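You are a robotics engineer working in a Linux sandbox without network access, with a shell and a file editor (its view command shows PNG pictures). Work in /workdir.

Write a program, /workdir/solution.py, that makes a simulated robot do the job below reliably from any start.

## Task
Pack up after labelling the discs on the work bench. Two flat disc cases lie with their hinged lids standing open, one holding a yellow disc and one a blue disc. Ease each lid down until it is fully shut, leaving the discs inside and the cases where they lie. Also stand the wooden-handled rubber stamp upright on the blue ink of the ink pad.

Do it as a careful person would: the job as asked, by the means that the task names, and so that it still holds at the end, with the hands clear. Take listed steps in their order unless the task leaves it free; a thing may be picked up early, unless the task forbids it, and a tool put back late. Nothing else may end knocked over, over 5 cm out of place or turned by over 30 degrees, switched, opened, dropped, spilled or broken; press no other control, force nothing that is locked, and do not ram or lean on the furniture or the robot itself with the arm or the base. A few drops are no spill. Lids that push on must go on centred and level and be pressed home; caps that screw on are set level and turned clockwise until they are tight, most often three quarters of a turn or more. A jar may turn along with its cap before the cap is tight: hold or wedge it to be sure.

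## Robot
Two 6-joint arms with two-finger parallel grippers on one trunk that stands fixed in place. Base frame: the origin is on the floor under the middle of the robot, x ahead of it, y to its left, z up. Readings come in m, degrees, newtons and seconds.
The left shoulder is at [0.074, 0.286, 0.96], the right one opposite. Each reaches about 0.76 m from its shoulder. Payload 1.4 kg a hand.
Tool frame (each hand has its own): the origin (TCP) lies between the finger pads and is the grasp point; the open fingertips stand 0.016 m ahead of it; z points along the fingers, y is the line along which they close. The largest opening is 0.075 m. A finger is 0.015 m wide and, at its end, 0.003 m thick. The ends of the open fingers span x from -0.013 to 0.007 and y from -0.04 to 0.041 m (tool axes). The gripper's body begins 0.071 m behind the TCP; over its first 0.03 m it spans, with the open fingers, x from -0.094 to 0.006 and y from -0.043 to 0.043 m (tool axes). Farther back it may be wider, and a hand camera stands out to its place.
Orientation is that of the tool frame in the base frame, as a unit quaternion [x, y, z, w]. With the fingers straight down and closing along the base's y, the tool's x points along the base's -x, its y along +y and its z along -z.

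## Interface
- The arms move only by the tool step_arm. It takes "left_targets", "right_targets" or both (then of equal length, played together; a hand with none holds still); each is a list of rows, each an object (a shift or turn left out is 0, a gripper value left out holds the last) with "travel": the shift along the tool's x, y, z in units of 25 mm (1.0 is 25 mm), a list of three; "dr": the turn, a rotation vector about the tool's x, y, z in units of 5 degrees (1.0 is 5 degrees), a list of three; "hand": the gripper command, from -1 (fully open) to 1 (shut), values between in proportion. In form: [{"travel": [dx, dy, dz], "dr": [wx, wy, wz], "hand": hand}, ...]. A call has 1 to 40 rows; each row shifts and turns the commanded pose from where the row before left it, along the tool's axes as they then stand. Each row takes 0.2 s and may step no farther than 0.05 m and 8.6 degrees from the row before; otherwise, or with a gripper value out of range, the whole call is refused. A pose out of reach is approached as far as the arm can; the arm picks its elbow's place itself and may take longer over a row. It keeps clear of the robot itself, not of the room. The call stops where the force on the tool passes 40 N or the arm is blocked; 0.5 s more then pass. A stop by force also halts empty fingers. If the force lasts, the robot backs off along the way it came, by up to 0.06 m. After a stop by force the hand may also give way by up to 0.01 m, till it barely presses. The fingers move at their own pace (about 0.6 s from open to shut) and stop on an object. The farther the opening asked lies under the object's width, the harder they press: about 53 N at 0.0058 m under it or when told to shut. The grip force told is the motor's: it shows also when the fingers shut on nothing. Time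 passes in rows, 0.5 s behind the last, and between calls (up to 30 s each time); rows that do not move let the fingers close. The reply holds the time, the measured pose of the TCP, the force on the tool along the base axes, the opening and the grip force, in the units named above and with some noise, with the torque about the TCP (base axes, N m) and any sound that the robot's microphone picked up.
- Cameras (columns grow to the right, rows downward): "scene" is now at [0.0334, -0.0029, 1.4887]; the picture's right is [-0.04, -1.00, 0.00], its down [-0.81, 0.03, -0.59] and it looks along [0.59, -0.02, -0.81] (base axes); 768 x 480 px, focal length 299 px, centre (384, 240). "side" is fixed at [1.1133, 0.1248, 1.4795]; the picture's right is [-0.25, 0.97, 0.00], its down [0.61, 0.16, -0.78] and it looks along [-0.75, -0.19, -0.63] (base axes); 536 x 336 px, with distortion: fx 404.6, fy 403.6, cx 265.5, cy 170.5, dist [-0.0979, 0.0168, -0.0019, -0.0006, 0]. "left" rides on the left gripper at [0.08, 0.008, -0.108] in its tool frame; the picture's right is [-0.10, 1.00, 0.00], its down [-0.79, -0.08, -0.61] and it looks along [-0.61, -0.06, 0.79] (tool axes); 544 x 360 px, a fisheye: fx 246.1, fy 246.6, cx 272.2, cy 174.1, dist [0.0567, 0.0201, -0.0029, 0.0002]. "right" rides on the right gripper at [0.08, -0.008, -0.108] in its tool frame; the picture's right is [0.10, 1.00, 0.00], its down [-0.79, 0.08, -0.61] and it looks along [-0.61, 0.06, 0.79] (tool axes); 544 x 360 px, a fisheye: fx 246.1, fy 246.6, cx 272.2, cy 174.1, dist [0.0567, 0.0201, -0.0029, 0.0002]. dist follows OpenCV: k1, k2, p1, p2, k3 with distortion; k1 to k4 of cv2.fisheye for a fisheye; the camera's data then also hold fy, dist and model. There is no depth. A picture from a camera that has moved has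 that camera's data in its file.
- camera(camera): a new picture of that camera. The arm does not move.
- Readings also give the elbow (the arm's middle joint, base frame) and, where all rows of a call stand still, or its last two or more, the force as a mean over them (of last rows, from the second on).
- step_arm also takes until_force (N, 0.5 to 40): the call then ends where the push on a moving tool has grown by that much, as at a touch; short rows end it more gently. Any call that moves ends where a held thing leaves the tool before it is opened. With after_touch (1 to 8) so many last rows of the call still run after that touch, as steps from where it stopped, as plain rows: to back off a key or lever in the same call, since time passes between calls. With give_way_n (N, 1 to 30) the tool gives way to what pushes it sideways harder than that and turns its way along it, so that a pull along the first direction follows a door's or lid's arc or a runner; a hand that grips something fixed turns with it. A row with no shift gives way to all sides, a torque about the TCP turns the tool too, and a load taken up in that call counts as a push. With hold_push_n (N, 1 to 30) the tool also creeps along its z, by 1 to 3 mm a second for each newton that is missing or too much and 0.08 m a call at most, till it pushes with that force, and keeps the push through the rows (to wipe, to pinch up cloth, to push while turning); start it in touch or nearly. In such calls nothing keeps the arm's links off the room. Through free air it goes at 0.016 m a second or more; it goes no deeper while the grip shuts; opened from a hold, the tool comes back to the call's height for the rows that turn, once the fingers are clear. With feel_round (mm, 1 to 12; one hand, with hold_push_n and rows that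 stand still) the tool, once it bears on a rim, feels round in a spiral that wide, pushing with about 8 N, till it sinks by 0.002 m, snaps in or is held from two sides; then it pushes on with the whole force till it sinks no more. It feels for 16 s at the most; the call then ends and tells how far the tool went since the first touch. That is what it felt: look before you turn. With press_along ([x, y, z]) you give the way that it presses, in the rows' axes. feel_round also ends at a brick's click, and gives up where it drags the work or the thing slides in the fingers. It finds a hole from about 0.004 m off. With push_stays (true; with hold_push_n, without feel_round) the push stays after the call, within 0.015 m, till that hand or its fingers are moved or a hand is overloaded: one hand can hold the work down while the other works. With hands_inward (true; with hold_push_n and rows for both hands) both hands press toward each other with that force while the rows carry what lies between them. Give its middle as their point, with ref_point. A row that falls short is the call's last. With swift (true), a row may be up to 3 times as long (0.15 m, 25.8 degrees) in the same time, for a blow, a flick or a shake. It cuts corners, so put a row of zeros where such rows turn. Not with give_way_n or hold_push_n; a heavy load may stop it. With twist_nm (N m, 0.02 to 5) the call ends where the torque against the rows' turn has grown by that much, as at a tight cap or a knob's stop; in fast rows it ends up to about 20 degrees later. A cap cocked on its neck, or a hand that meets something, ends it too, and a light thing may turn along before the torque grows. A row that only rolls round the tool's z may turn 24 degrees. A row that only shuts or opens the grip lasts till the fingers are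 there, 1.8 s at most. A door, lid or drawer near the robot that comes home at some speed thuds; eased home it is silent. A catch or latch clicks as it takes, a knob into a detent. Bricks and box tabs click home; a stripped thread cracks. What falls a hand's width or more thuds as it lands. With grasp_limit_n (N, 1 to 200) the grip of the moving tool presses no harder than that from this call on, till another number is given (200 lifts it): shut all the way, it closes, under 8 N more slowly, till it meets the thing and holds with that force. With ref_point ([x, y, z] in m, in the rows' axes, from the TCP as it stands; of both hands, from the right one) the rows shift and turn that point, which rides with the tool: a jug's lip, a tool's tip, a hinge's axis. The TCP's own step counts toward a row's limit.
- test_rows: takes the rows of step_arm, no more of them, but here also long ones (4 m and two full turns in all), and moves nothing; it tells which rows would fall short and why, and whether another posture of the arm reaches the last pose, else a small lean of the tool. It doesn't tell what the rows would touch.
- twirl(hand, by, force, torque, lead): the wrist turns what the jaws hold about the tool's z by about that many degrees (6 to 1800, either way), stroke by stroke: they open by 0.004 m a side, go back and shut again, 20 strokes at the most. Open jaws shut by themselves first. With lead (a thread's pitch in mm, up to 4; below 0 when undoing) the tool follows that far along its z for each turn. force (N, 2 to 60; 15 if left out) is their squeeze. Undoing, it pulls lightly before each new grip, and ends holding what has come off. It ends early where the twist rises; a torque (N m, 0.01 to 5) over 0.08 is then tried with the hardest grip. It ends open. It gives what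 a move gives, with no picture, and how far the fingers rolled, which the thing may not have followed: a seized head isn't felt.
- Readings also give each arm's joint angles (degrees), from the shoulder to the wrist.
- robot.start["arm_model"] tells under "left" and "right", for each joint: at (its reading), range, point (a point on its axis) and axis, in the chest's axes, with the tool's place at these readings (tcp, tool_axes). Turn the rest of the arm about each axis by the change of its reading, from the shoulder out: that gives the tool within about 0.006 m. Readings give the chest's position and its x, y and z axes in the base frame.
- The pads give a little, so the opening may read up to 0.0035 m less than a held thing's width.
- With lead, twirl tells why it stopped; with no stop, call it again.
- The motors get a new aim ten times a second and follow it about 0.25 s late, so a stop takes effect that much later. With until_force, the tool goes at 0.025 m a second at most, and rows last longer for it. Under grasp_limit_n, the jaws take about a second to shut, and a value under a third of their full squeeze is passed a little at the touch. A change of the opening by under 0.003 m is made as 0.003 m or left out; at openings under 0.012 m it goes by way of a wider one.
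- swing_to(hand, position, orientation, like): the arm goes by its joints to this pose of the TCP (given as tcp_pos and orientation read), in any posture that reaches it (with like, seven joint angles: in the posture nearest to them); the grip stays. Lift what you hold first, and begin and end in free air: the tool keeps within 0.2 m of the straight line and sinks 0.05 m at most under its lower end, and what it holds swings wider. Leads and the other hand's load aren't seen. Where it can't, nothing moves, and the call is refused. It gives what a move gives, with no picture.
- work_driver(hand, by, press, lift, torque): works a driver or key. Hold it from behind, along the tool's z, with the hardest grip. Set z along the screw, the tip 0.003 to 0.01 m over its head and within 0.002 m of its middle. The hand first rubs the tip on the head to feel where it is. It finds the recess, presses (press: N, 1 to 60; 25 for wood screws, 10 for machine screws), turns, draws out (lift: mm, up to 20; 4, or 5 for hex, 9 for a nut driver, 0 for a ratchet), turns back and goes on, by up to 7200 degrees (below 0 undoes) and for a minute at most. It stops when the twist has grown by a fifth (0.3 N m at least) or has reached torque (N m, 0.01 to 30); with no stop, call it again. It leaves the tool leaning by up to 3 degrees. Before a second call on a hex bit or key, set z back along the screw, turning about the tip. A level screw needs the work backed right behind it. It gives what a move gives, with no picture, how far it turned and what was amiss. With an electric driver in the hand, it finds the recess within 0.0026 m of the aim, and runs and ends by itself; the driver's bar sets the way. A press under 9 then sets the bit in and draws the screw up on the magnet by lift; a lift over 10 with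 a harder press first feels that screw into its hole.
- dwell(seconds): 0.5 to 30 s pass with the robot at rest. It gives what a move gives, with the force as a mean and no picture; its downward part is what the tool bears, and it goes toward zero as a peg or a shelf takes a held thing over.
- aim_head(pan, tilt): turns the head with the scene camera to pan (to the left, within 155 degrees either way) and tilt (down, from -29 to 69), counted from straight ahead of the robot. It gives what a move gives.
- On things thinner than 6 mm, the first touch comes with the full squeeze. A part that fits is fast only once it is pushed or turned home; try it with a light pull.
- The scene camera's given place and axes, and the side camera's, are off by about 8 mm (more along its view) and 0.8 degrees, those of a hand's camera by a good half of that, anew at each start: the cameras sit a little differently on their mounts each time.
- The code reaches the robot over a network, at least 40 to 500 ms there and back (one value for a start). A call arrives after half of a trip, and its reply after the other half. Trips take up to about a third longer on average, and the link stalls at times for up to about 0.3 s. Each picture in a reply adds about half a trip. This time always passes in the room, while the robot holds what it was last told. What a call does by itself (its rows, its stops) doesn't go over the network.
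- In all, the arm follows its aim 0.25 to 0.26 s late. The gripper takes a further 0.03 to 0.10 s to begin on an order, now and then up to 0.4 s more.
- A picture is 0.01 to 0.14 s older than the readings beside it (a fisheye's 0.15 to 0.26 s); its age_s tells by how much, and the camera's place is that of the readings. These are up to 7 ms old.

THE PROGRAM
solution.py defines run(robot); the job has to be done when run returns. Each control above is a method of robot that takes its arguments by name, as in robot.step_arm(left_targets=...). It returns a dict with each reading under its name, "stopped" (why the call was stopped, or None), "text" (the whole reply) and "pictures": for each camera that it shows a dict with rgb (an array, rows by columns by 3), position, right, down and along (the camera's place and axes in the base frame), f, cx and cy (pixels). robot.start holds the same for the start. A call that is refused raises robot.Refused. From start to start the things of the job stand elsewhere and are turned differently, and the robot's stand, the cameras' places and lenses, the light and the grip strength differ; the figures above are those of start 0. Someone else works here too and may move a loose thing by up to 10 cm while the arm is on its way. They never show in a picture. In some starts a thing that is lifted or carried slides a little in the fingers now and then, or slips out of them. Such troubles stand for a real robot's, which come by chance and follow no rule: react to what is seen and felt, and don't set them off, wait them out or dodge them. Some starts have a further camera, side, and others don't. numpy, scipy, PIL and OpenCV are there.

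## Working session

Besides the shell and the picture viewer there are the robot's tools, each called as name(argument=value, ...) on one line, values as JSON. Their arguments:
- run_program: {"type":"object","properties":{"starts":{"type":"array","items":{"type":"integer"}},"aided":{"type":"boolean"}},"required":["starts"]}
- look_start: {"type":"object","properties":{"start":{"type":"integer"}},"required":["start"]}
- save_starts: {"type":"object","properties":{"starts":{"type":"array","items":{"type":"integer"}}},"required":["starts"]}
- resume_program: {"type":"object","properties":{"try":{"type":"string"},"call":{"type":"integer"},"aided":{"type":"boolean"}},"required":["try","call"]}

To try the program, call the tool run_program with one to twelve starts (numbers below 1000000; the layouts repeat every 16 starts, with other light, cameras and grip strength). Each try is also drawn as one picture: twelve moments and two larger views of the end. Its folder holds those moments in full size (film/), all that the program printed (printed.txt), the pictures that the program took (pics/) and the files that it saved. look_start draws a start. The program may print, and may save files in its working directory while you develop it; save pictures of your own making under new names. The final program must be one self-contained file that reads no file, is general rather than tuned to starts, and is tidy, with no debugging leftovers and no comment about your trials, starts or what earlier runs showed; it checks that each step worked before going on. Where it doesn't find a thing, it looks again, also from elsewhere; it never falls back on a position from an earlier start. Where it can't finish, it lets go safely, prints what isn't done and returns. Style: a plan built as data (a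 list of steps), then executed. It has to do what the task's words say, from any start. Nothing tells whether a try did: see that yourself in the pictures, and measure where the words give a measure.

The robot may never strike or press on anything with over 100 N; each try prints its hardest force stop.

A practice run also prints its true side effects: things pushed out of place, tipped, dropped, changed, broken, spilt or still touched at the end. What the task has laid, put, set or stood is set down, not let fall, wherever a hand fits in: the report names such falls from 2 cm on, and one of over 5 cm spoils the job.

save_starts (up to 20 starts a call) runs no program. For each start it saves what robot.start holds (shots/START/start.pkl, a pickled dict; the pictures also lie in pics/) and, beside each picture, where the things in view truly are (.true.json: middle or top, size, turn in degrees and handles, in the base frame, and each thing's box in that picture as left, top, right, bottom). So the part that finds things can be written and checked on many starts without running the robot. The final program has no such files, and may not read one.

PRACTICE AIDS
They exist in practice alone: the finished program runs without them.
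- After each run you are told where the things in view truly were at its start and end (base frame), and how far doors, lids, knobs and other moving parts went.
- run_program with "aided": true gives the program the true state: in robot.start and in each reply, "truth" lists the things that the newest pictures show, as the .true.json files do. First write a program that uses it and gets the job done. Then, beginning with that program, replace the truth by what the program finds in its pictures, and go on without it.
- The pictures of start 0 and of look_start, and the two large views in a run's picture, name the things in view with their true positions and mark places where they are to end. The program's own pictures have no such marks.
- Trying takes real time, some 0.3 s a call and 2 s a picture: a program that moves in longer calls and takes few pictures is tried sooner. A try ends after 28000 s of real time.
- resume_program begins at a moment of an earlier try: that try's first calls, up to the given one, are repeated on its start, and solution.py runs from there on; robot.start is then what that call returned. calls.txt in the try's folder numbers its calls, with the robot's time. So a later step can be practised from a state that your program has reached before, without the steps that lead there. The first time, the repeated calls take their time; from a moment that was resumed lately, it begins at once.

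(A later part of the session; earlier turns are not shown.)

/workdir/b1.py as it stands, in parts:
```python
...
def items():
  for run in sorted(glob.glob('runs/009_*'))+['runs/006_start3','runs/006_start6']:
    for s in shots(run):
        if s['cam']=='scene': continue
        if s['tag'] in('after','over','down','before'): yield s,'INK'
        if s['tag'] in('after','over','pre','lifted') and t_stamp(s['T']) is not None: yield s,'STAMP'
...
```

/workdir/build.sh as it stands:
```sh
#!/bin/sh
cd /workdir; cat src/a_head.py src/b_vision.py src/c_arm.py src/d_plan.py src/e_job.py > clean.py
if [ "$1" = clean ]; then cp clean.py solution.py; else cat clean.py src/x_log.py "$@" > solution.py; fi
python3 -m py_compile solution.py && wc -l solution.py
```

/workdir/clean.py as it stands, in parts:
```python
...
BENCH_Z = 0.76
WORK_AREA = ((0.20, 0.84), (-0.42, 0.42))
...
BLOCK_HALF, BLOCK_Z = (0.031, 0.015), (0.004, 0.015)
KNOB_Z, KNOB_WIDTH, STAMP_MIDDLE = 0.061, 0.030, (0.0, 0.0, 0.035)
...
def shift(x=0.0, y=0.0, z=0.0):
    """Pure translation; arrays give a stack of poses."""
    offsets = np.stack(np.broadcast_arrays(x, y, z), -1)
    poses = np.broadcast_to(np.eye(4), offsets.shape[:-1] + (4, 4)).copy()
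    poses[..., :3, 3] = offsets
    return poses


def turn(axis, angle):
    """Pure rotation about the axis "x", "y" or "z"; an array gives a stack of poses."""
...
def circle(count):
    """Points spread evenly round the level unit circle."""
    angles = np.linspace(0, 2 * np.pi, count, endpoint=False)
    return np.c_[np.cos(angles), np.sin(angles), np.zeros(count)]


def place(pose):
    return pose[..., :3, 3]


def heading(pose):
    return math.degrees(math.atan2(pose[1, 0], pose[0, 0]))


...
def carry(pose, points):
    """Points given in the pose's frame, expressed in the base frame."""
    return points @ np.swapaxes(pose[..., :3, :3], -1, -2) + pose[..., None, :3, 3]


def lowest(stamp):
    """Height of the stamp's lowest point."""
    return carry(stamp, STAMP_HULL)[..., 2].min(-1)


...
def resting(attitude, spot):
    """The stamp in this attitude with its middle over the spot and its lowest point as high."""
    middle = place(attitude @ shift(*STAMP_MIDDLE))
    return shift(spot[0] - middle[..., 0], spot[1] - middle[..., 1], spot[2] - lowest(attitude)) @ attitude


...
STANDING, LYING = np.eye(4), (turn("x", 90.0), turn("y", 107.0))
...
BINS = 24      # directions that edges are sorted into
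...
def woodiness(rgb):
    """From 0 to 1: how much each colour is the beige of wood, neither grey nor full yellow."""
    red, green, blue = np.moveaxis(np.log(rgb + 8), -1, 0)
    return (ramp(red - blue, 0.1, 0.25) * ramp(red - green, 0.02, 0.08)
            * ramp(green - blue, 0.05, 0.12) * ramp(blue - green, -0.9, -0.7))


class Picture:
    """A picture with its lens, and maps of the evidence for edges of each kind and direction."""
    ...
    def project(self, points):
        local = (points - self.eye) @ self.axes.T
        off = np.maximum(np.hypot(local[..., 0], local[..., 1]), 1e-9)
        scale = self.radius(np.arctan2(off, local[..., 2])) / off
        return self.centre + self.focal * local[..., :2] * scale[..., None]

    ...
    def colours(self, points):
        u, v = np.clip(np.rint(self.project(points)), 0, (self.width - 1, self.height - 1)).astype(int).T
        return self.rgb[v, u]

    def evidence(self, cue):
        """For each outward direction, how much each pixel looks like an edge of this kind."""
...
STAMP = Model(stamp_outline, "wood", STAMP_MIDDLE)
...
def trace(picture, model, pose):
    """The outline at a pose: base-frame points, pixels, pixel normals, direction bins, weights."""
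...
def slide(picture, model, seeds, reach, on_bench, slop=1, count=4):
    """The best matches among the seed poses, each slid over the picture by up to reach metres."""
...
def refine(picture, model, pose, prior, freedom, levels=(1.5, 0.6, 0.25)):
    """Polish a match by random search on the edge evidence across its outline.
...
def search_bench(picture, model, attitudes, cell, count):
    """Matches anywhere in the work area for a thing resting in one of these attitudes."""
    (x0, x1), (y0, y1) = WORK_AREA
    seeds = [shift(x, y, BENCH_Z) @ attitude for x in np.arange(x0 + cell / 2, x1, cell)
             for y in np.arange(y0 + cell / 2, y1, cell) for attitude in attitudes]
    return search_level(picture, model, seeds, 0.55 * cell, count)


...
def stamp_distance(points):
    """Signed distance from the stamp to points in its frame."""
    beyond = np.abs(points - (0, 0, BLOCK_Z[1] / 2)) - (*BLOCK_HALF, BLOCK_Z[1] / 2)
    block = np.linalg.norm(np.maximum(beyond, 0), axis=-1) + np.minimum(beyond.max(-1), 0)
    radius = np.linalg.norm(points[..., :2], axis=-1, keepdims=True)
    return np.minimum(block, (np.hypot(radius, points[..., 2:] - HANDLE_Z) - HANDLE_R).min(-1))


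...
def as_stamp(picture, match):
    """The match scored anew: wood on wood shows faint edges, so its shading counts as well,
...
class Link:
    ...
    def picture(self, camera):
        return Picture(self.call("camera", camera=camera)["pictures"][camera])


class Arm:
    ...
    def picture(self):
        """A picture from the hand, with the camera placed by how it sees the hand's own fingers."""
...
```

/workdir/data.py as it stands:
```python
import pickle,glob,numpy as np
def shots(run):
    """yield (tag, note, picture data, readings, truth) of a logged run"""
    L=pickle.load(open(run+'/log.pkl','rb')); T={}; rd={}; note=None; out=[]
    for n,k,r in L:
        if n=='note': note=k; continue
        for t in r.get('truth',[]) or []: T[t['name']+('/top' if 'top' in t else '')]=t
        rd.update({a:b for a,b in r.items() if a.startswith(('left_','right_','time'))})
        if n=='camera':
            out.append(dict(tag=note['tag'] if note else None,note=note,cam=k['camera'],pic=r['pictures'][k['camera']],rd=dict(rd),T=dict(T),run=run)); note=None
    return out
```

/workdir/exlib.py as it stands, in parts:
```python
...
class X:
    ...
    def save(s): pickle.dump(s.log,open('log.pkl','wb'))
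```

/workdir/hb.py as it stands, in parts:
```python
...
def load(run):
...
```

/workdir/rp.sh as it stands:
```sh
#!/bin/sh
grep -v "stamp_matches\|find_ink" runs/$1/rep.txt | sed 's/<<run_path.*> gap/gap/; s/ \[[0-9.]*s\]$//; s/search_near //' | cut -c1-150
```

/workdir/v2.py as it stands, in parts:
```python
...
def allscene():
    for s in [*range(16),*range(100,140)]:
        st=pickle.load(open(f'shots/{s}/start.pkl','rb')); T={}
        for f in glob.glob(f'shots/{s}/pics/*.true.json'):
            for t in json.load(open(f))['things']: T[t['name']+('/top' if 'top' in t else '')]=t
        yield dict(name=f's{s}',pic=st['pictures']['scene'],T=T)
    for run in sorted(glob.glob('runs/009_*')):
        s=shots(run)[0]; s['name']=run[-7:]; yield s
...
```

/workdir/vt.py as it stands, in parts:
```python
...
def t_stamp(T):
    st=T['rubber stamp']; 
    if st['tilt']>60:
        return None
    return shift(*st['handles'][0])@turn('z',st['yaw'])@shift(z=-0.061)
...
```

```bash
cd /workdir; python3 - <<'E'
import pickle,numpy as np, glob,re
L=pickle.load(open('runs/022_start4/log.pkl','rb'))
r=L[111][2]
print([l for l in r['text'].split('\n') if 'reach' in l]); print(list(r.keys()))
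for f in sorted(glob.glob('runs/*/log.pkl')):
    try: L=pickle.load(open(f,'rb'))
    except Exception as e: continue
    n=0
    for i,x in enumerate(L):
        r=x[2]
        for l in str(r.get('text','')).split('\n'):
            if 'out of reach' in l and n<2: n+=1; print(f,i,l[:420])
E
```

```text
['left hand out of reach, approached as far as the arm can: row 17 (row 17: joint 4 at its end (1 is at the shoulder); short by 0.023 m and 1.0 degrees)']
['stopped', 'text', 'time_s', 'left_tcp_pos', 'left_orientation', 'left_force', 'left_torque', 'left_finger_gap', 'left_finger_force', 'left_joint angles', 'left_elbow', 'left hand out of reach, approached as far as the arm can', 'right_tcp_pos', 'right_orientation', 'right_force', 'right_torque', 'right_finger_gap', 'right_finger_force', 'right_joint angles', 'right_elbow', "left joints allow a turn about the tool's z of", 'chest position', 'chest axes', 'head pan, tilt', 'pictures']Traceback (most recent call last):
  File "<stdin>", line 10, in <module>
KeyError: 2
```

```bash
cd /workdir; cat > short.py <<'E'
import pickle,numpy as np, glob,re, clean as C
from scipy.spatial.transform import Rotation as R
np.set_printoptions(precision=0,suppress=True,linewidth=200)
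def pose(r,s):
    p=C.shift(*r[s+'_tcp_pos']); p[:3,:3]=R.from_quat(r[s+'_orientation']).as_matrix(); return p
for f in sorted(glob.glob('runs/*/log.pkl')):
    try: L=pickle.load(open(f,'rb'))
    except Exception as e: continue
    if not isinstance(L,list) or not isinstance(L[0],tuple): continue
    n=0; aim={s:pose(L[0][2],s) for s in('left','right')} if 'left_tcp_pos' in L[0][2] else None
    if aim is None: continue
    show=0
    for i,x in enumerate(L):
        r=x[2]
        if x[0]!='step_arm': continue
        s='left' if 'left_targets' in x[1] else 'right'
        for row in x[1][s+'_targets']:
            d=C.shift(*np.array(row.get('travel',[0,0,0]))*0.025); d[:3,:3]=R.from_rotvec(np.array(row.get('dr',[0,0,0]))*5,degrees=True).as_matrix()
            aim[s]=aim[s]@d
        if r['stopped']: aim[s]=pose(r,s)
        lag=1000*(pose(r,s)-aim[s])[:3,3]
        l=[l for l in str(r.get('text','')).split('\n') if 'out of reach' in l]
        if l and n<2: n+=1; print(f,i,len(x[1][s+'_targets']),'rows',l[0][58:330],lag); show=2
        elif show: show-=1; print('      next',i,s,lag)
E
python3 short.py
```

```text
runs/006_start3/log.pkl 46 2 rows  row 1 (row 1: the arm would meet the robot's body; short by 0.007 m and 0.0 degrees) [-0.  1. 14.]
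runs/006_start3/log.pkl 47 2 rows  row 1 (row 1: the arm would meet the robot's body; short by 0.006 m and 0.0 degrees) [-0.  1. 20.]
      next 48 right [-0.  1. 24.]
      next 51 right [-21.   2.  37.]
runs/009_start2/log.pkl 36 28 rows  row 18 (row 18: joint 4 at its end (1 is at the shoulder); short by 0.008 m and 4.0 degrees) [ -35. -180.   75.]
runs/013_start2/log.pkl 82 8 rows  row 7 (row 7: the arm would meet the robot's body; short by 0.004 m and 0.0 degrees) [ 11.  10. -12.]
      next 83 right [  5.   9. -12.]
      next 86 right [11.  6. -9.]
runs/014_start29/log.pkl 180 5 rows  row 4 (row 4: the arm is stretched; short by 0.002 m and 3.0 degrees) [ 2. -0.  6.]
      next 181 right [-1. -3. -8.]
runs/014_start29/log.pkl 182 3 rows  row 2 (row 2: the arm is stretched; short by 0.006 m and 0.0 degrees) [ 0. -2. -1.]
      next 183 right [ -4.  -4. -19.]
      next 186 right [ -5.  -4. -19.]
runs/018_start44/log.pkl 53 4 rows row 3 (row 3: the arm is stretched; short by 0.005 m and 0.0 degrees) [-3.  5.  4.]
      next 58 left [ -7.   6. -12.]
runs/018_start44/log.pkl 63 3 rows row 2 (row 2: the arm is stretched; short by 0.004 m and 0.0 degrees) [-9.  5. -1.]
      next 68 left [-9.  5. -1.]
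      next 69 left [-12.   7. -12.]
runs/020_start54/log.pkl 99 3 rows  row 2 (row 2: the arm is stretched; short by 0.004 m and 0.0 degrees) [ 0.  1. 16.]
      next 104 right [ -9.  -7. -39.]
      next 105 right [ -4.  -5. -18.]
runs/022_start4/log.pkl 111 19 rows row 17 (row 17: joint 4 at its end (1 is at the shoulder); short by 0.023 m and 1.0 degrees) [-78.  48.  -3.]
      next 112 left [-75.  46. -11.]
      next 121 left [-77.  52.  -4.]
```

```bash
cd /workdir; grep -l "l90)\|l107)" runs/*/rep.txt; grep -H "find_stamp (.*\(l90\|l107\))" runs/*/rep.txt | cut -c1-110; grep -H "find_stamp None" runs/*/rep.txt | cut -c1-60 | grep -v 022_ | head -30
```

```text
runs/014_start25/rep.txt
runs/016_start25/rep.txt
runs/018_start38/rep.txt
runs/019_start38/rep.txt
runs/020_start54/rep.txt
runs/022_start4/rep.txt
runs/014_start25/rep.txt:  116 #52 find_stamp (435 11 775 h104 l90)  [9.7s]
runs/014_start25/rep.txt:  116 #54 find_stamp (435 11 775 h103 l90)  [8.7s]
runs/014_start25/rep.txt:  116 #56 find_stamp (434 11 775 h104 l90)  [8.7s]
runs/014_start25/rep.txt:  116 #58 find_stamp (435 11 775 h104 l90)  [8.9s]
runs/014_start25/rep.txt:  116 #60 find_stamp (435 10 775 h104 l90)  [8.6s]
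runs/014_start25/rep.txt:  116 #62 find_stamp (434 11 775 h104 l90)  [7.8s]
runs/016_start25/rep.txt:  119 #4 find_stamp (435 11 775 h104 l90)  [9.6s]
runs/016_start25/rep.txt:  161 #12 find_stamp (435 11 775 h104 l90)  [9.9s]
runs/016_start25/rep.txt:  205 #20 find_stamp (434 11 775 h103 l90)  [10.0s]
runs/016_start25/rep.txt:  249 #28 find_stamp (435 11 775 h104 l90)  [9.9s]
runs/016_start25/rep.txt:  293 #36 find_stamp (435 11 775 h104 l90)  [10.0s]
runs/016_start25/rep.txt:  402 #84 find_stamp (354 -11 775 h159 l90)  [10.0s]
runs/018_start38/rep.txt:  144 #58 find_stamp (439 -82 775 h161 l90)  [9.3s]
runs/018_start38/rep.txt:  221 #76 find_stamp (439 -82 775 h161 l90)  [9.4s]
runs/018_start38/rep.txt:  302 #98 find_stamp (436 -92 775 h157 l90)  [9.2s]
runs/018_start38/rep.txt:  382 #117 find_stamp (435 -93 775 h165 l90)  [9.1s]
runs/018_start38/rep.txt:  459 #137 find_stamp (436 -94 775 h166 l90)  [9.5s]
runs/018_start38/rep.txt:  536 #155 find_stamp (436 -93 775 h165 l90)  [8.7s]
runs/018_start38/rep.txt:  618 #179 find_stamp (436 -94 775 h166 l90)  [9.3s]
runs/018_start38/rep.txt:  693 #198 find_stamp (436 -93 775 h166 l90)  [9.3s]
runs/018_start38/rep.txt:  770 #216 find_stamp (436 -96 775 h163 l90)  [7.0s]
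runs/018_start38/rep.txt:  835 #236 find_stamp (436 -96 775 h163 l90)  [6.6s]
runs/018_start38/rep.txt:  897 #254 find_stamp (432 -108 775 h164 l90)  [7.9s]
runs/019_start38/rep.txt:  147 #4 find_stamp (439 -83 775 h161 l90)  [6.3s]
runs/022_start4/rep.txt:  100 #4 find_stamp (353 93 775 h158 l90)  [7.0s]
runs/022_start4/rep.txt:  161 #29 find_stamp (570 -11 781 h36 l90)  [7.4s]
runs/022_start4/rep.txt:  292 #102 find_stamp (671 -112 794 h173 l107)  [7.0s]
runs/022_start4/rep.txt:  470 #138 find_stamp (672 -112 794 h173 l107)  [6.3s]
runs/020_start54/rep.txt:  158 #115 find_stamp None  [7.0s]
runs/020_start54/rep.txt:  158 #116 find_stamp None  [6.2s]
runs/020_start54/rep.txt:  175 #118 find_stamp None  [6.5s]
runs/020_start54/rep.txt:  183 #120 find_stamp None  [6.7s]
```

```bash
cd /workdir; ./rp.sh 020_start54 | tail -32; cat > lie_data.py <<'E'
import pickle,numpy as np, clean as C
from PIL import Image
S=[('014_start25',52,(0.435,0.011)),('016_start25',84,(0.354,-0.011)),('018_start38',58,(0.439,-0.082)),('018_start38',254,(0.432,-0.108)),('022_start4',4,(0.353,0.093)),('022_start4',29,(0.57,-0.011)),('022_start4',99,(0.408,-0.052)),('022_start4',110,(0.408,-0.052))]
D=[];W=Image.new('RGB',(1280,640))
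for j,(run,i,xy) in enumerate(S):
    L=pickle.load(open(f'runs/{run}/log.pkl','rb'))
    while not (L[i][0]=='camera' and L[i][1]['camera']=='scene'): i-=1
    p=L[i][2]['pictures']['scene']; D.append((run,i,xy,p))
    P=C.Picture(p); u,v=P.project(np.array([*xy,0.776])).astype(int)
    W.paste(Image.fromarray(np.asarray(p['rgb'])[v-35:v+35,u-35:u+35]).resize((320,320),Image.BICUBIC),(320*(j%4),320*(j//4)))
W.save('pics/a.png'); pickle.dump(D,open('lie.pkl','wb'))
E
python3 lie_data.py
```

```text
  158 #113 touch_down SETBACK the right arm was stopped: it fell short
  158 #114 find_stamp_on_ink None 
  158 #115 find_stamp None 
  158 #116 find_stamp None 
  175 #118 find_stamp None 
  183 #120 find_stamp None 
  183 #121 find_stamp (737 -68 775 h17 l0) 
  183 #121 plan_stamp_move right cost 4.0 tilt 66 -> (727 -63 774 h22 l0) 
  202 #127 0.66 (737 -63 787 h18 l4) plain d [ 3.3  3.2 12.1]
  202 #127 plan_stamp_move right cost 4.0 tilt 66 -> (727 -63 774 h22 l0) 
  205 #132 0.64 (745 -64 789 h18 l1) plain d [ 4.   1.4 -1.5]
  210 #137 0.66 (739 -65 786 h19 l1) plain d [-8.4 -1.7 -3.1]
  212 #141 0.70 (736 -65 786 h18 l2) plain d [-4.1 -0.5  0. ]
  217 #147 0.71 (735 -64 787 h18 l0) plain d [1.1 2.  0.8]
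  221 #148 take_stamp (735 -64 787 h18 l0) droop [-2.6 -1.   0. ] gap 0.0290 kit [-5.7  2.1 -2.3]
  225 #154 0.61 (733 -66 796 h18 l2) plain d [-0.7 -2.3  0.8]
  225 #154 look  gap 0.0290 kit [-5.8  0.1 -3.8] pose (733 -66 796 h18 l2)
  228 #157 0.62 (686 -76 792 h22 l4) plain d [-0.7 -0.3 -0.1]
  228 #157 look  gap 0.0290 kit [-5.3  0.  -4.5] pose (686 -76 792 h22 l4)
  229 #160 0.41 (733 -61 789 h-162 l2) ink d [ 7.5 -1.4 14.9]
  236 #166 0.59 (724 -60 790 h22 l2) plain d [1.5 0.6 0.8]
  236 #166 look  gap 0.0290 kit [-6.9 -0.  -3.5] pose (724 -60 790 h22 l2)
  236 #168 0.64 (734 -60 787 h-163 l3) ink d [ 8.9 -0.8 12.9]
  238 #171 0.60 (727 -65 790 h18 l1) plain d [-0.3  0.3  0.2]
  238 #171 look  gap 0.0290 kit [-7.   0.4 -3.8] pose (727 -65 790 h18 l1)
  238 #173 0.65 (734 -58 787 h-162 l3) ink d [-0.7  2.   0.6]
  241 #176 0.63 (732 -59 800 h18 l2) plain d [ 0.  -0.5 -0.4]
  241 #176 look  gap 0.0290 kit [-6.6 -0.1 -3.7] pose (732 -59 800 h18 l2)
  241 #178 0.59 (733 -58 787 h-162 l3) ink d [-0.1  0.3 -0.1]
  255 #191 touch_down True [ 5.1 43.1] lag [1.6 0.3 3.4]
  265 #195 find_stamp_on_ink (-10 0 -0 h-3 l0) 
  265 #198 find_stamp_on_ink (-11 0 -0 h-4 l0) 
```

View /workdir/pics/a.png

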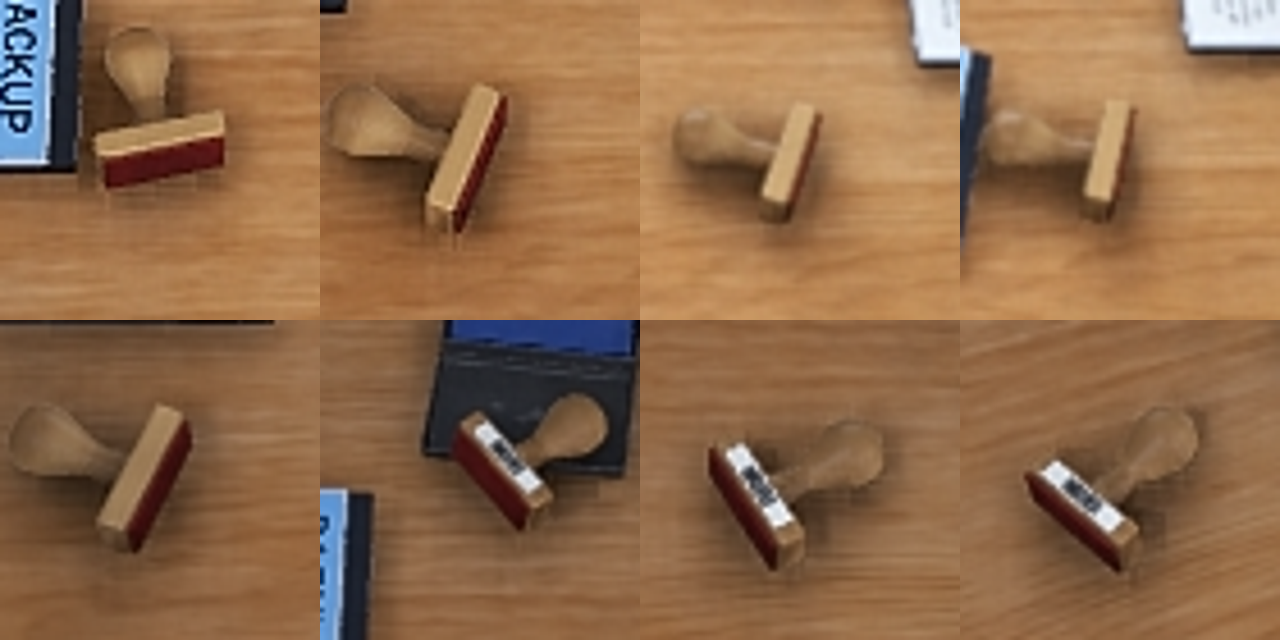

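```bash
cd /workdir; cat v2.py; cat > l1.py <<'E'
import pickle,numpy as np,time
from clean import *
D=pickle.load(open('lie.pkl','rb'))
for run,i,xy,p in D:
    P=Picture(p); (x0, x1), (y0, y1) = WORK_AREA; cell=0.1
    att=resting(turn("z", np.arange(0.0, 360.0, 12.0)) @ LYING[0], (0, 0, 0))
    seeds = [shift(x, y, BENCH_Z) @ a for x in np.arange(x0 + cell / 2, x1, cell) for y in np.arange(y0 + cell / 2, y1, cell) for a in att]
    t=time.time(); M=slide(P,STAMP,seeds,0.055,True,count=10000)
    mid=lambda m:place(m.pose@shift(*STAMP_MIDDLE))
    print(run,i,'%.1fs'%(time.time()-t),'top %.2f 30th %.2f'%(M[0].score,M[29].score),[(k,round(m.score,2),round(heading(m.pose))) for k,m in enumerate(M) if np.linalg.norm(mid(m)[:2]-xy)<0.04][:6])
E
./build.sh clean; python3 l1.py
```

```text
from vt import *
def allscene():
    for s in [*range(16),*range(100,140)]:
        st=pickle.load(open(f'shots/{s}/start.pkl','rb')); T={}
        for f in glob.glob(f'shots/{s}/pics/*.true.json'):
            for t in json.load(open(f))['things']: T[t['name']+('/top' if 'top' in t else '')]=t
        yield dict(name=f's{s}',pic=st['pictures']['scene'],T=T)
    for run in sorted(glob.glob('runs/009_*')):
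        s=shots(run)[0]; s['name']=run[-7:]; yield s
if __name__=='__main__':
  ims=[]
  for s in allscene():
    pic=Picture(s['pic']); T=s['T']; t=time.time()
    ms=search_bench(pic,STAMP,turn('z',np.arange(0,180,12.)),0.1); t1=time.time()
    tr=t_stamp(T); m=ms[0]; oth=[x.score for x in ms if apart(x.pose,m.pose)>0.03]
    o=f"{s['name']} stamp {m.score:.2f} {max(oth,default=0):.2f} {1000*(place(m.pose)-place(tr))[:2]} {wrap(heading(m.pose)-heading(tr),180):.0f} {t1-t:.1f}s"
    ims.append(draw(pic,[(STAMP,m.pose)],150,s['name']))
    ms=search_bench(pic,INK,shift(z=INK_Z)@turn('z',np.arange(0,180,8.)),0.12); t2=time.time()
    tr=t_ink(T); m=ms[0]; oth=[x.score for x in ms if apart(x.pose,m.pose)>0.05]
    o+=f" | ink {m.score:.2f} {max(oth,default=0):.2f} {1000*(place(m.pose)-place(tr))[:2]} {wrap(heading(m.pose)-heading(tr),180):.0f} {t2-t1:.1f}s"
    ims.append(draw(pic,[(INK,m.pose)],150,s['name']))
    ms=search_bench(pic,DISC,[np.eye(4)],0.08,count=12); t3=time.time()
    u=[]
    for m in ms:
        if all(apart(m.pose,x.pose)>0.05 for x in u): u.append(m)
    for m in u[:3]:
        e=min((place(m.pose)-place(t_case(T,n)) for n in('mix','backup')),key=np.linalg.norm)
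        o+=f" | d {m.score:.2f} {1000*e[:2]}"
    print(o,f'{t3-t2:.1f}s')
  sheet(ims,10)
1294 solution.py
014_start25 52 1.9s top 0.72 30th 0.47 [(0, 0.72, 108), (1, 0.68, 96), (2, 0.58, 0), (4, 0.55, -156), (7, 0.54, 180), (8, 0.54, -72)]
016_start25 84 1.8s top 0.78 30th 0.46 [(0, 0.78, 156), (1, 0.7, 168), (2, 0.57, -24), (6, 0.52, 144), (7, 0.52, -24), (10, 0.51, -12)]
018_start38 58 1.9s top 0.66 30th 0.42 [(0, 0.66, 168), (1, 0.65, 156), (2, 0.53, 180), (3, 0.51, 144), (4, 0.5, 72), (6, 0.46, 48)]
018_start38 254 1.8s top 0.69 30th 0.43 [(0, 0.69, 168), (1, 0.59, 156), (2, 0.57, 180), (4, 0.51, -12), (5, 0.51, -12), (7, 0.5, 0)]
022_start4 4 1.9s top 0.79 30th 0.46 [(0, 0.79, 156), (1, 0.64, 168), (2, 0.56, -24), (3, 0.56, -24), (7, 0.52, 144), (9, 0.5, -12)]
022_start4 29 2.0s top 0.61 30th 0.46 [(0, 0.61, 36), (1, 0.58, 36), (5, 0.52, 24), (6, 0.51, 24), (9, 0.5, 48), (32, 0.45, -12)]
022_start4 99 2.0s top 0.55 30th 0.44 [(3, 0.53, 36), (4, 0.52, 24), (5, 0.5, 24), (11, 0.49, 36), (26, 0.45, -96), (27, 0.45, 12)]
022_start4 110 1.9s top 0.57 30th 0.44 [(2, 0.54, 36), (4, 0.52, 24), (7, 0.5, 36), (12, 0.49, 24), (27, 0.44, 120), (28, 0.44, 48)]
```

```bash
cd /workdir; cat > l2.py <<'E'
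import pickle,numpy as np,time,sys
import clean as C
from clean import *
from v2 import allscene
from vt import t_stamp
globals().update({k:v for k,v in vars(C).items() if not k.startswith('__')})
# cache candidates
D=pickle.load(open('lie.pkl','rb'))
S=[(f'{r} {i}',p,np.array(xy)) for r,i,xy,p in D]+[(s['name'],s['pic'],place(t_stamp(s['T']))[:2]) for s in allscene()]
def work(a):
    name,p,xy=a; P=Picture(p)
    out=[[tuple(m) for m in search_bench(P, STAMP, turn("z", np.arange(0.0, 180.0, 12.0)), 0.1, 30)]]
    for lying in LYING:
        out.append([tuple(m) for m in search_bench(P, STAMP, resting(turn("z", np.arange(0.0, 360.0, 12.0)) @ lying, (0, 0, 0)), 0.1, 30)])
    return name,p,xy,out
from multiprocessing import Pool
with Pool(2) as pool: pickle.dump(pool.map(work,S),open('cand.pkl','wb'))
E
OMP_NUM_THREADS=1 timeout 570 python3 l2.py; ls -la cand.pkl
```

```text
-rw-r--r-- 1 agent agent 80789115 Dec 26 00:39 cand.pkl
```

```bash
cd /workdir; cat > l3.py <<'E'
import pickle,numpy as np,time,sys
from clean import *
import clean as C
def features(picture,pose):
    size, inverse = 31, np.linalg.inv(pose)
    sight = place(pose @ shift(*STAMP_MIDDLE)) - picture.eye
    frame = np.linalg.svd(sight[None])[2][1:]
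    rays = sight + np.stack(np.meshgrid(*[np.linspace(-0.05, 0.05, size)] * 2), -1).reshape(-1, 2) @ frame
    rays /= np.linalg.norm(rays, axis=1, keepdims=True)
    floor = (lowest(pose) - picture.eye[2]) / np.minimum(rays[:, 2:], -0.05)
    depth = np.full_like(floor, np.linalg.norm(sight) - 0.06)
    for _ in range(16):
        depth = np.minimum(depth + stamp_distance(carry(inverse, picture.eye + depth * rays))[:, None], floor)
    points = picture.eye + depth * rays
    sky = 0.7 * (circle(6) + (0, 0, 1))
    light = sum(np.clip(stamp_distance(carry(inverse, points[:, None] + step * sky)) / step, -0.3, 0.7).mean(1)
                for step in (0.01, 0.03))
    _, pixels, _, bins, weights = trace(picture, STAMP, pose)
    u, v = np.clip(np.rint(pixels), 0, (picture.width - 1, picture.height - 1)).astype(int).T
    return dict(local=carry(inverse, points).astype('f4'),light=light.astype('f4'),colours=picture.colours(points),edges=picture.evidence('wood')[bins,v,u],plain=picture.evidence('plain')[bins,v,u],bins=bins,weights=weights,pts=carry(inverse,_ if False else trace(picture,STAMP,pose)[0]).astype('f4'))
def work(a):
    name,p,xy,out=a; P=Picture(p); R=[]
    for k,ms in enumerate(out):
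        for sc,pose in ms:
            R.append((k,sc,pose,features(P,pose)))
    return name,xy,R
from multiprocessing import Pool
with Pool(2) as pool: pickle.dump(pool.map(work,pickle.load(open('cand.pkl','rb'))),open('feat.pkl','wb'))
E
OMP_NUM_THREADS=1 timeout 570 python3 l3.py; ls -la feat.pkl
cat > l4.py <<'E'
import pickle,numpy as np,sys
from clean import *
F=pickle.load(open('feat.pkl','rb'))
def sect(f,key='edges'):
    s=f['bins']*6//BINS; by=np.bincount(s,f[key]*f['weights'],6)/(np.bincount(s,f['weights'],6)+1e-9); return np.sort(by)[:3].mean()
def old(sc,f):
    distance=stamp_distance(f['local']); colours=f['colours']; size=31
    on_stamp, shades = distance < 0.001, np.log(colours.sum(1) + 20)
    shades = np.clip(shades - np.median(shades[on_stamp]), -0.5, 0.5)
    bare = cv2.erode(np.where(on_stamp, 1.0, woodiness(colours)).reshape(size, size), np.ones((5, 5))).ravel()
    spread = np.cov(f['light'], shades, aweights=np.where(on_stamp, 1.0, bare * (distance < 0.04)) + 1e-6)
    l=spread[0, 1] / math.sqrt(spread[0, 0] * spread[1, 1] + 1e-12); w=woodiness(colours[on_stamp]).mean()
    return (sc+l+sect(f))*w,(sc,l,sect(f),w)
def new(sc,f):
    local=f['local']; distance=stamp_distance(local); colours=f['colours']; size=31
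    on_stamp, shades, wood = distance < 0.001, np.log(colours.sum(1) + 20), woodiness(colours)
    trim = on_stamp & (local[:,2]<BLOCK_Z[1]-0.0005)&((local[:, 2] < BLOCK_Z[0] + 0.001) | (np.abs(local[:, 1]) > BLOCK_HALF[1] - 0.002))
    body=on_stamp&~trim
    shades = np.clip(shades - np.median(shades[body]), -0.5, 0.5)
    bare = cv2.erode(np.where(on_stamp, 1.0, wood).reshape(size, size), np.ones((5, 5))).ravel()
    spread = np.cov(f['light'], shades, aweights=np.where(body, 1.0, np.where(trim,wood,bare * (distance < 0.04))) + 1e-6)
    l=spread[0, 1] / math.sqrt(spread[0, 0] * spread[1, 1] + 1e-12); w=wood[body].mean()
    return (sc+l+sect(f))*w,(sc,l,sect(f),w)
def report(fn):
    T=[];FS=[];FL=[]
    for j,(name,xy,R) in enumerate(F):
        rs=[(fn(sc,f),k,np.linalg.norm(place(pose@shift(*STAMP_MIDDLE))[:2]-xy),pose) for k,sc,pose,f in R]
        kind=1 if j<8 else 0
        t=max([r for r in rs if r[1]==kind and r[2]<0.035],key=lambda r:r[0][0])
        w=max([r for r in rs if r[1]!=kind and r[2]<0.07],key=lambda r:r[0][0],default=((0,()),))
        fs=max([r[0][0] for r in rs if r[1]==0 and r[2]>0.07],default=0); fl=max([r for r in rs if r[1]>0 and r[2]>0.07],key=lambda r:r[0][0],default=((0,()),0,0,np.eye(4)))
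        if j<8 or t[0][0]<1.25 or w[0][0]>t[0][0]-0.15 or fl[0][0]>0.97: print(name,'true %.2f'%t[0][0],np.round(t[0][1],2),'wrong kind %.2f'%w[0][0],'false standing %.2f lying %.2f'%(fs,fl[0][0]),fl[1],np.round(fl[0][1],2),np.round(place(fl[3]),2))
        T.append(t[0][0]);FS.append(fs);FL.append(fl[0][0])
    print('standing true',np.round(np.percentile(T[8:],[0,10,50]),2),'false standing',np.round(np.percentile(FS,[50,90,100]),2),'false lying',np.round(np.percentile(FL,[50,90,100]),2))
if __name__=='__main__':
    np.set_printoptions(precision=2,suppress=True)
    report(old); report(new)
E
python3 l4.py
```

```text
-rw-r--r-- 1 agent agent 207762196 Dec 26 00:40 feat.pkl
014_start25 52 true 1.34 [0.52 0.69 0.33 0.86] wrong kind 0.93 false standing 0.73 lying 0.87 2 [0.35 0.34 0.2  0.99] [0.55 0.04 0.79]
016_start25 84 true 1.63 [0.56 0.68 0.42 0.98] wrong kind 1.08 false standing 0.73 lying 0.88 2 [0.23 0.65 0.04 0.96] [ 0.67 -0.12  0.79]
018_start38 58 true 1.60 [0.53 0.8  0.27 1.  ] wrong kind 0.95 false standing 0.72 lying 0.75 1 [0.32 0.43 0.03 0.95] [ 0.32 -0.31  0.78]
018_start38 254 true 0.84 [0.26 0.41 0.18 1.  ] wrong kind 0.91 false standing 0.73 lying 0.82 2 [0.26 0.51 0.05 0.99] [ 0.44 -0.05  0.79]
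022_start4 4 true 1.62 [0.59 0.65 0.46 0.95] wrong kind 1.01 false standing 0.75 lying 0.79 2 [0.33 0.27 0.25 0.92] [0.77 0.11 0.79]Traceback (most recent call last):
  File "/workdir/l4.py", line 37, in <module>
    report(old); report(new)
    ~~~~~~^^^^^
  File "/workdir/l4.py", line 29, in report
    t=max([r for r in rs if r[1]==kind and r[2]<0.035],key=lambda r:r[0][0])
ValueError: max() iterable argument is empty
```

```bash
cd /workdir; sed -i 's/r\[2\]<0.035\]/r[2]<0.05]/; s/r\[2\]<0.07/r[2]<0.09/; s/r\[2\]>0.07/r[2]>0.09/g' l4.py; python3 l4.py
```

```text
014_start25 52 true 1.34 [0.52 0.69 0.33 0.86] wrong kind 0.93 false standing 0.73 lying 0.74 2 [0.34 0.21 0.25 0.92] [0.83 0.12 0.79]
016_start25 84 true 1.65 [0.56 0.69 0.43 0.98] wrong kind 1.08 false standing 0.73 lying 0.88 2 [0.23 0.65 0.04 0.96] [ 0.67 -0.12  0.79]
018_start38 58 true 1.60 [0.53 0.8  0.27 1.  ] wrong kind 0.95 false standing 0.72 lying 0.75 1 [0.32 0.43 0.03 0.95] [ 0.32 -0.31  0.78]
018_start38 254 true 1.72 [0.54 0.77 0.42 1.  ] wrong kind 0.91 false standing 0.73 lying 0.72 1 [0.27 0.4  0.11 0.93] [ 0.58 -0.29  0.77]
022_start4 4 true 1.62 [0.59 0.65 0.46 0.95] wrong kind 1.01 false standing 0.75 lying 0.79 2 [0.33 0.27 0.25 0.92] [0.77 0.11 0.79]
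022_start4 29 true 1.00 [0.43 0.62 0.33 0.73] wrong kind 0.93 false standing 0.75 lying 0.98 2 [0.32 0.6  0.06 1.  ] [ 0.67 -0.11  0.79]
022_start4 99 true 0.64 [0.27 0.26 0.13 0.99] wrong kind 0.83 false standing 0.71 lying 0.96 2 [0.31 0.6  0.06 0.99] [ 0.67 -0.11  0.79]
022_start4 110 true 0.56 [0.32 0.07 0.23 0.9 ] wrong kind 0.82 false standing 0.46 lying 0.72 2 [0.3  0.3  0.21 0.89] [0.77 0.11 0.79]
s2 true 1.21 [0.4  0.47 0.35 0.99] wrong kind 0.95 false standing 0.65 lying 0.58 2 [0.44 0.12 0.08 0.9 ] [0.63 0.23 0.79]
s4 true 1.57 [0.54 0.69 0.33 1.  ] wrong kind 1.03 false standing 1.05 lying 1.01 2 [0.27 0.71 0.02 1.  ] [ 0.69 -0.12  0.79]
s8 true 1.58 [0.49 0.71 0.4  0.99] wrong kind 0.85 false standing 0.86 lying 0.97 2 [0.24 0.64 0.1  1.  ] [0.56 0.02 0.79]
s14 true 1.42 [0.4  0.67 0.38 0.98] wrong kind 0.98 false standing 0.78 lying 1.04 2 [0.3  0.62 0.15 0.97] [ 0.54 -0.14  0.79]
s101 true 0.84 [0.3  0.42 0.14 0.98] wrong kind 0.84 false standing 0.70 lying 0.70 1 [0.28 0.38 0.09 0.93] [0.51 0.25 0.77]
s103 true 1.21 [0.38 0.56 0.29 0.99] wrong kind 0.99 false standing 0.57 lying 0.88 2 [0.26 0.61 0.01 1.  ] [ 0.67 -0.05  0.79]
s106 true 1.19 [0.38 0.63 0.27 0.93] wrong kind 0.95 false standing 0.57 lying 0.55 2 [0.31 0.16 0.08 0.99] [0.77 0.02 0.79]
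s108 true 0.74 [0.27 0.37 0.15 0.93] wrong kind 0.63 false standing 0.75 lying 0.88 1 [0.33 0.43 0.13 1.  ] [0.26 0.   0.77]
s111 true 1.62 [0.5  0.8  0.32 1.  ] wrong kind 1.10 false standing 0.87 lying 1.02 1 [0.36 0.48 0.22 0.96] [0.28 0.23 0.78]
s123 true 1.15 [0.39 0.45 0.32 0.99] wrong kind 0.89 false standing 0.65 lying 0.64 2 [0.44 0.3  0.01 0.87] [0.65 0.32 0.79]
s125 true 1.24 [0.42 0.7  0.14 0.98] wrong kind 1.13 false standing 0.66 lying 0.73 2 [0.35 0.26 0.23 0.87] [0.28 0.22 0.79]
s129 true 1.16 [0.43 0.4  0.34 0.99] wrong kind 1.13 false standing 0.78 lying 1.05 2 [0.38 0.48 0.19 1.  ] [0.55 0.02 0.79]
s132 true 0.95 [0.31 0.54 0.11 1.  ] wrong kind 0.91 false standing 0.81 lying 0.94 2 [0.25 0.65 0.06 0.97] [ 0.65 -0.1   0.79]
_start2 true 1.19 [0.39 0.47 0.34 0.99] wrong kind 1.07 false standing 0.99 lying 0.97 2 [0.29 0.55 0.16 0.97] [0.51 0.03 0.79]
standing true [0.74 1.2  1.46] false standing [0.76 0.91 1.05] false lying [0.8  0.96 1.05]
014_start25 52 true 1.52 [0.52 0.67 0.33 1.  ] wrong kind 0.93 false standing 0.68 lying 0.82 2 [0.35 0.28 0.19 1.  ] [ 0.5  -0.15  0.79]
016_start25 84 true 1.68 [0.56 0.7  0.43 1.  ] wrong kind 1.08 false standing 0.67 lying 0.92 2 [0.23 0.65 0.04 1.  ] [ 0.67 -0.12  0.79]
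018_start38 58 true 1.60 [0.53 0.8  0.27 1.  ] wrong kind 0.93 false standing 0.72 lying 0.77 2 [0.25 0.41 0.11 1.  ] [ 0.59 -0.15  0.79]
018_start38 254 true 1.73 [0.54 0.78 0.42 1.  ] wrong kind 0.91 false standing 0.73 lying 0.76 2 [0.32 0.37 0.07 1.  ] [ 0.59 -0.15  0.79]
022_start4 4 true 1.71 [0.59 0.65 0.46 1.  ] wrong kind 1.01 false standing 0.71 lying 0.78 2 [0.3  0.26 0.22 1.  ] [0.77 0.11 0.79]
022_start4 29 true 1.29 [0.43 0.56 0.33 0.97] wrong kind 1.02 false standing 0.70 lying 1.00 2 [0.32 0.62 0.06 1.  ] [ 0.67 -0.11  0.79]
022_start4 99 true 0.88 [0.31 0.35 0.21 1.  ] wrong kind 0.90 false standing 0.68 lying 0.95 2 [0.31 0.61 0.06 0.97] [ 0.67 -0.11  0.79]
022_start4 110 true 0.62 [0.32 0.14 0.23 0.89] wrong kind 0.95 false standing 0.56 lying 0.76 2 [0.3  0.25 0.21 1.  ] [0.77 0.11 0.79]
s2 true 1.22 [0.4  0.47 0.35 1.  ] wrong kind 0.95 false standing 0.65 lying 0.44 1 [0.31 0.08 0.07 0.96] [0.69 0.01 0.77]
s4 true 1.57 [0.54 0.69 0.33 1.  ] wrong kind 1.03 false standing 1.07 lying 1.01 2 [0.25 0.71 0.05 1.  ] [ 0.69 -0.12  0.79]
s8 true 1.60 [0.49 0.72 0.39 1.  ] wrong kind 0.85 false standing 0.84 lying 1.02 2 [0.28 0.57 0.17 1.  ] [0.55 0.03 0.79]
s14 true 1.45 [0.4  0.68 0.38 1.  ] wrong kind 0.99 false standing 0.75 lying 1.07 2 [0.3  0.63 0.15 0.98] [ 0.54 -0.14  0.79]
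s101 true 0.83 [0.3  0.42 0.14 0.97] wrong kind 0.86 false standing 0.59 lying 0.64 2 [0.3  0.29 0.05 1.  ] [ 0.54 -0.11  0.79]
s106 true 1.19 [0.38 0.63 0.27 0.93] wrong kind 0.95 false standing 0.57 lying 0.67 1 [0.28 0.4  0.02 0.97] [ 0.89 -0.07  0.78]
s108 true 0.73 [0.27 0.37 0.15 0.93] wrong kind 0.60 false standing 0.73 lying 0.89 1 [0.33 0.44 0.13 1.  ] [0.26 0.   0.77]
s111 true 1.62 [0.5  0.8  0.32 1.  ] wrong kind 1.11 false standing 0.82 lying 1.00 1 [0.36 0.47 0.22 0.94] [0.28 0.23 0.78]
s123 true 1.17 [0.39 0.46 0.32 1.  ] wrong kind 0.97 false standing 0.44 lying 0.68 2 [0.37 0.15 0.18 0.97] [0.41 0.23 0.79]
s125 true 1.24 [0.42 0.69 0.14 0.99] wrong kind 1.16 false standing 0.65 lying 0.77 2 [0.37 0.21 0.19 1.  ] [0.79 0.11 0.79]
s129 true 1.16 [0.42 0.42 0.34 0.98] wrong kind 1.13 false standing 0.74 lying 1.04 2 [0.38 0.49 0.19 0.98] [0.55 0.02 0.79]
s132 true 0.95 [0.31 0.54 0.11 0.99] wrong kind 0.89 false standing 0.78 lying 1.00 2 [0.25 0.68 0.06 1.  ] [ 0.65 -0.1   0.79]
_start1 true 1.31 [0.44 0.56 0.33 0.98] wrong kind 1.16 false standing 0.76 lying 0.90 2 [0.31 0.51 0.08 1.  ] [0.55 0.02 0.79]
_start2 true 1.20 [0.39 0.47 0.34 1.  ] wrong kind 1.06 false standing 0.98 lying 0.94 2 [0.29 0.57 0.16 0.91] [0.51 0.03 0.79]
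standing true [0.73 1.21 1.48] false standing [0.72 0.84 1.07] false lying [0.8  0.96 1.07]
```

```bash
cd /workdir; cat > l5.py <<'E'
import pickle,numpy as np,time
from clean import *
from PIL import Image,ImageDraw
D=pickle.load(open('lie.pkl','rb'))
W=Image.new('RGB',(1280,960))
def tile(p,P,pose,xy,txt):
    u,v=P.project(np.array([*xy,0.776])).astype(int)
    im=Image.fromarray(np.asarray(p['rgb'])[v-32:v+32,u-32:u+32]).resize((320,320),Image.BICUBIC); d=ImageDraw.Draw(im)
    for a,b in (trace(P,STAMP,pose)[1]-(u-32,v-32)+0.5)*5: d.ellipse((a-1,b-1,a+1,b+1),fill=(0,255,0))
    d.text((3,3),txt); return im
for j,(run,i,xy,p) in enumerate([D[0]]+D[5:]):
    P=Picture(p)
    seeds=[shift(*xy,BENCH_Z)@a for a in resting(turn("z", np.arange(0.0, 360.0, 12.0)) @ LYING[0], (0, 0, 0))]
    m=slide(P,STAMP,seeds,0.055,True,count=1)[0]
    W.paste(tile(p,P,m.pose,xy,'slide %.2f'%m.score),(320*j,0))
    r=refine(P,STAMP,m.pose,m.pose,(0.05, 0.05, 0.0, 0.0, 0.0, 30.0)); W.paste(tile(p,P,r.pose,xy,'wood %.2f %.2f'%(r.score,as_stamp(P,r).score)),(320*j,320))
    r=refine(P,STAMP._replace(cue='plain'),m.pose,m.pose,(0.05, 0.05, 0.0, 0.0, 0.0, 30.0)); W.paste(tile(p,P,r.pose,xy,'plain %.2f %.2f'%(r.score,as_stamp(P,r).score)),(320*j,640))
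W.save('pics/a.png')
E
python3 l5.py
```

```text
(no output)
```

View /workdir/pics/a.png

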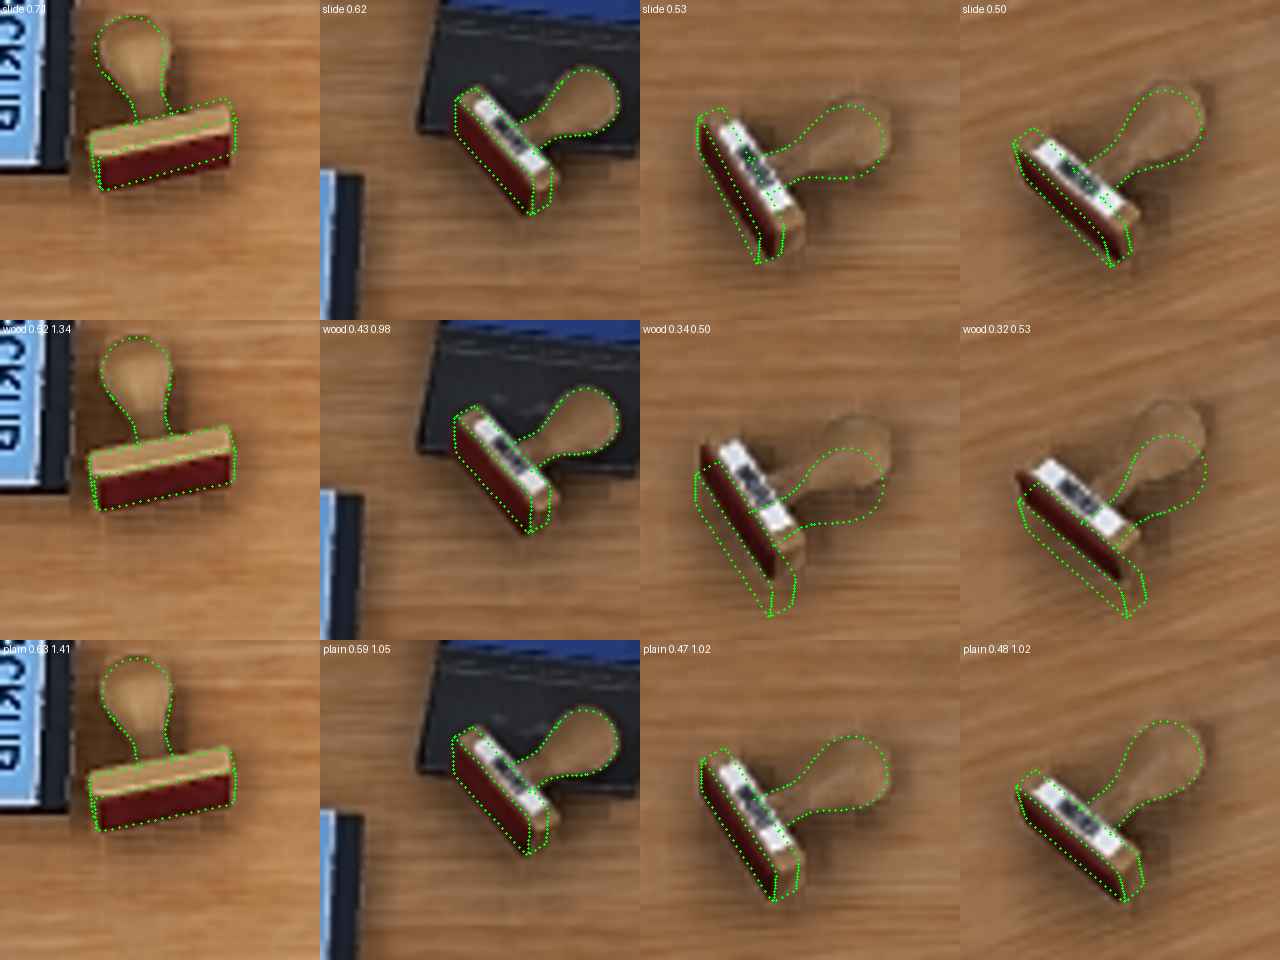

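```bash
cd /workdir; cp -r src src_v2; sed -n '/^def stamp_outline/,/^def ink_outline/p' src/b_vision.py
```

```text
def stamp_outline(eye):
    """The block as a prism, the handle as the envelope of balls along its axis."""
    spacing = max(0.002, np.linalg.norm(eye) / 250)
    centres = np.outer(HANDLE_Z, (0, 0, 1))
    sight = centres[-1] - eye
    first = np.cross(sight, (0, 1e-6, 1))
    second = np.cross(first, sight)
    first, second = first / np.linalg.norm(first), second / np.linalg.norm(second)
    spokes = circle(int(2 * np.pi * HANDLE_R[-1] / spacing))[:, :2] @ (first, second)
    knob = Outline(centres[-1] + HANDLE_R[-1] * spokes, spokes, np.full(len(spokes), spacing))
    slope = np.clip(np.gradient(HANDLE_R, HANDLE_Z) / max(second[2], 1e-3), -0.9, 0.9)[:, None]
    flanks = [centres + HANDLE_R[:, None] * (side * np.sqrt(1 - slope ** 2) * first - slope * second)
              for side in (-1, 1)]
    parts = [lines(flank[:-1], flank[1:], centres[5], eye, spacing) for flank in flanks]
    outline = joined(knob, *parts, prism(BLOCK_PLAN, *BLOCK_Z, eye, spacing))
    rays = outline.points - eye
    rays /= np.linalg.norm(rays, axis=1, keepdims=True)
    misses = np.linalg.norm(np.cross(rays[:, None], centres - eye), axis=-1)
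    covered = (misses < HANDLE_R - 0.0007).any(1) & ((outline.points[:, 2] > BLOCK_Z[1]) | (eye[2] > BLOCK_Z[1]))
    core = np.c_[np.outer((-1, 1), BLOCK_PLAN.max(0) - 0.002), np.add(BLOCK_Z, (0.001, -0.001))]
    return kept(outline, ~covered & ~behind_box(outline.points, eye, *core))


def ink_outline(eye):
```

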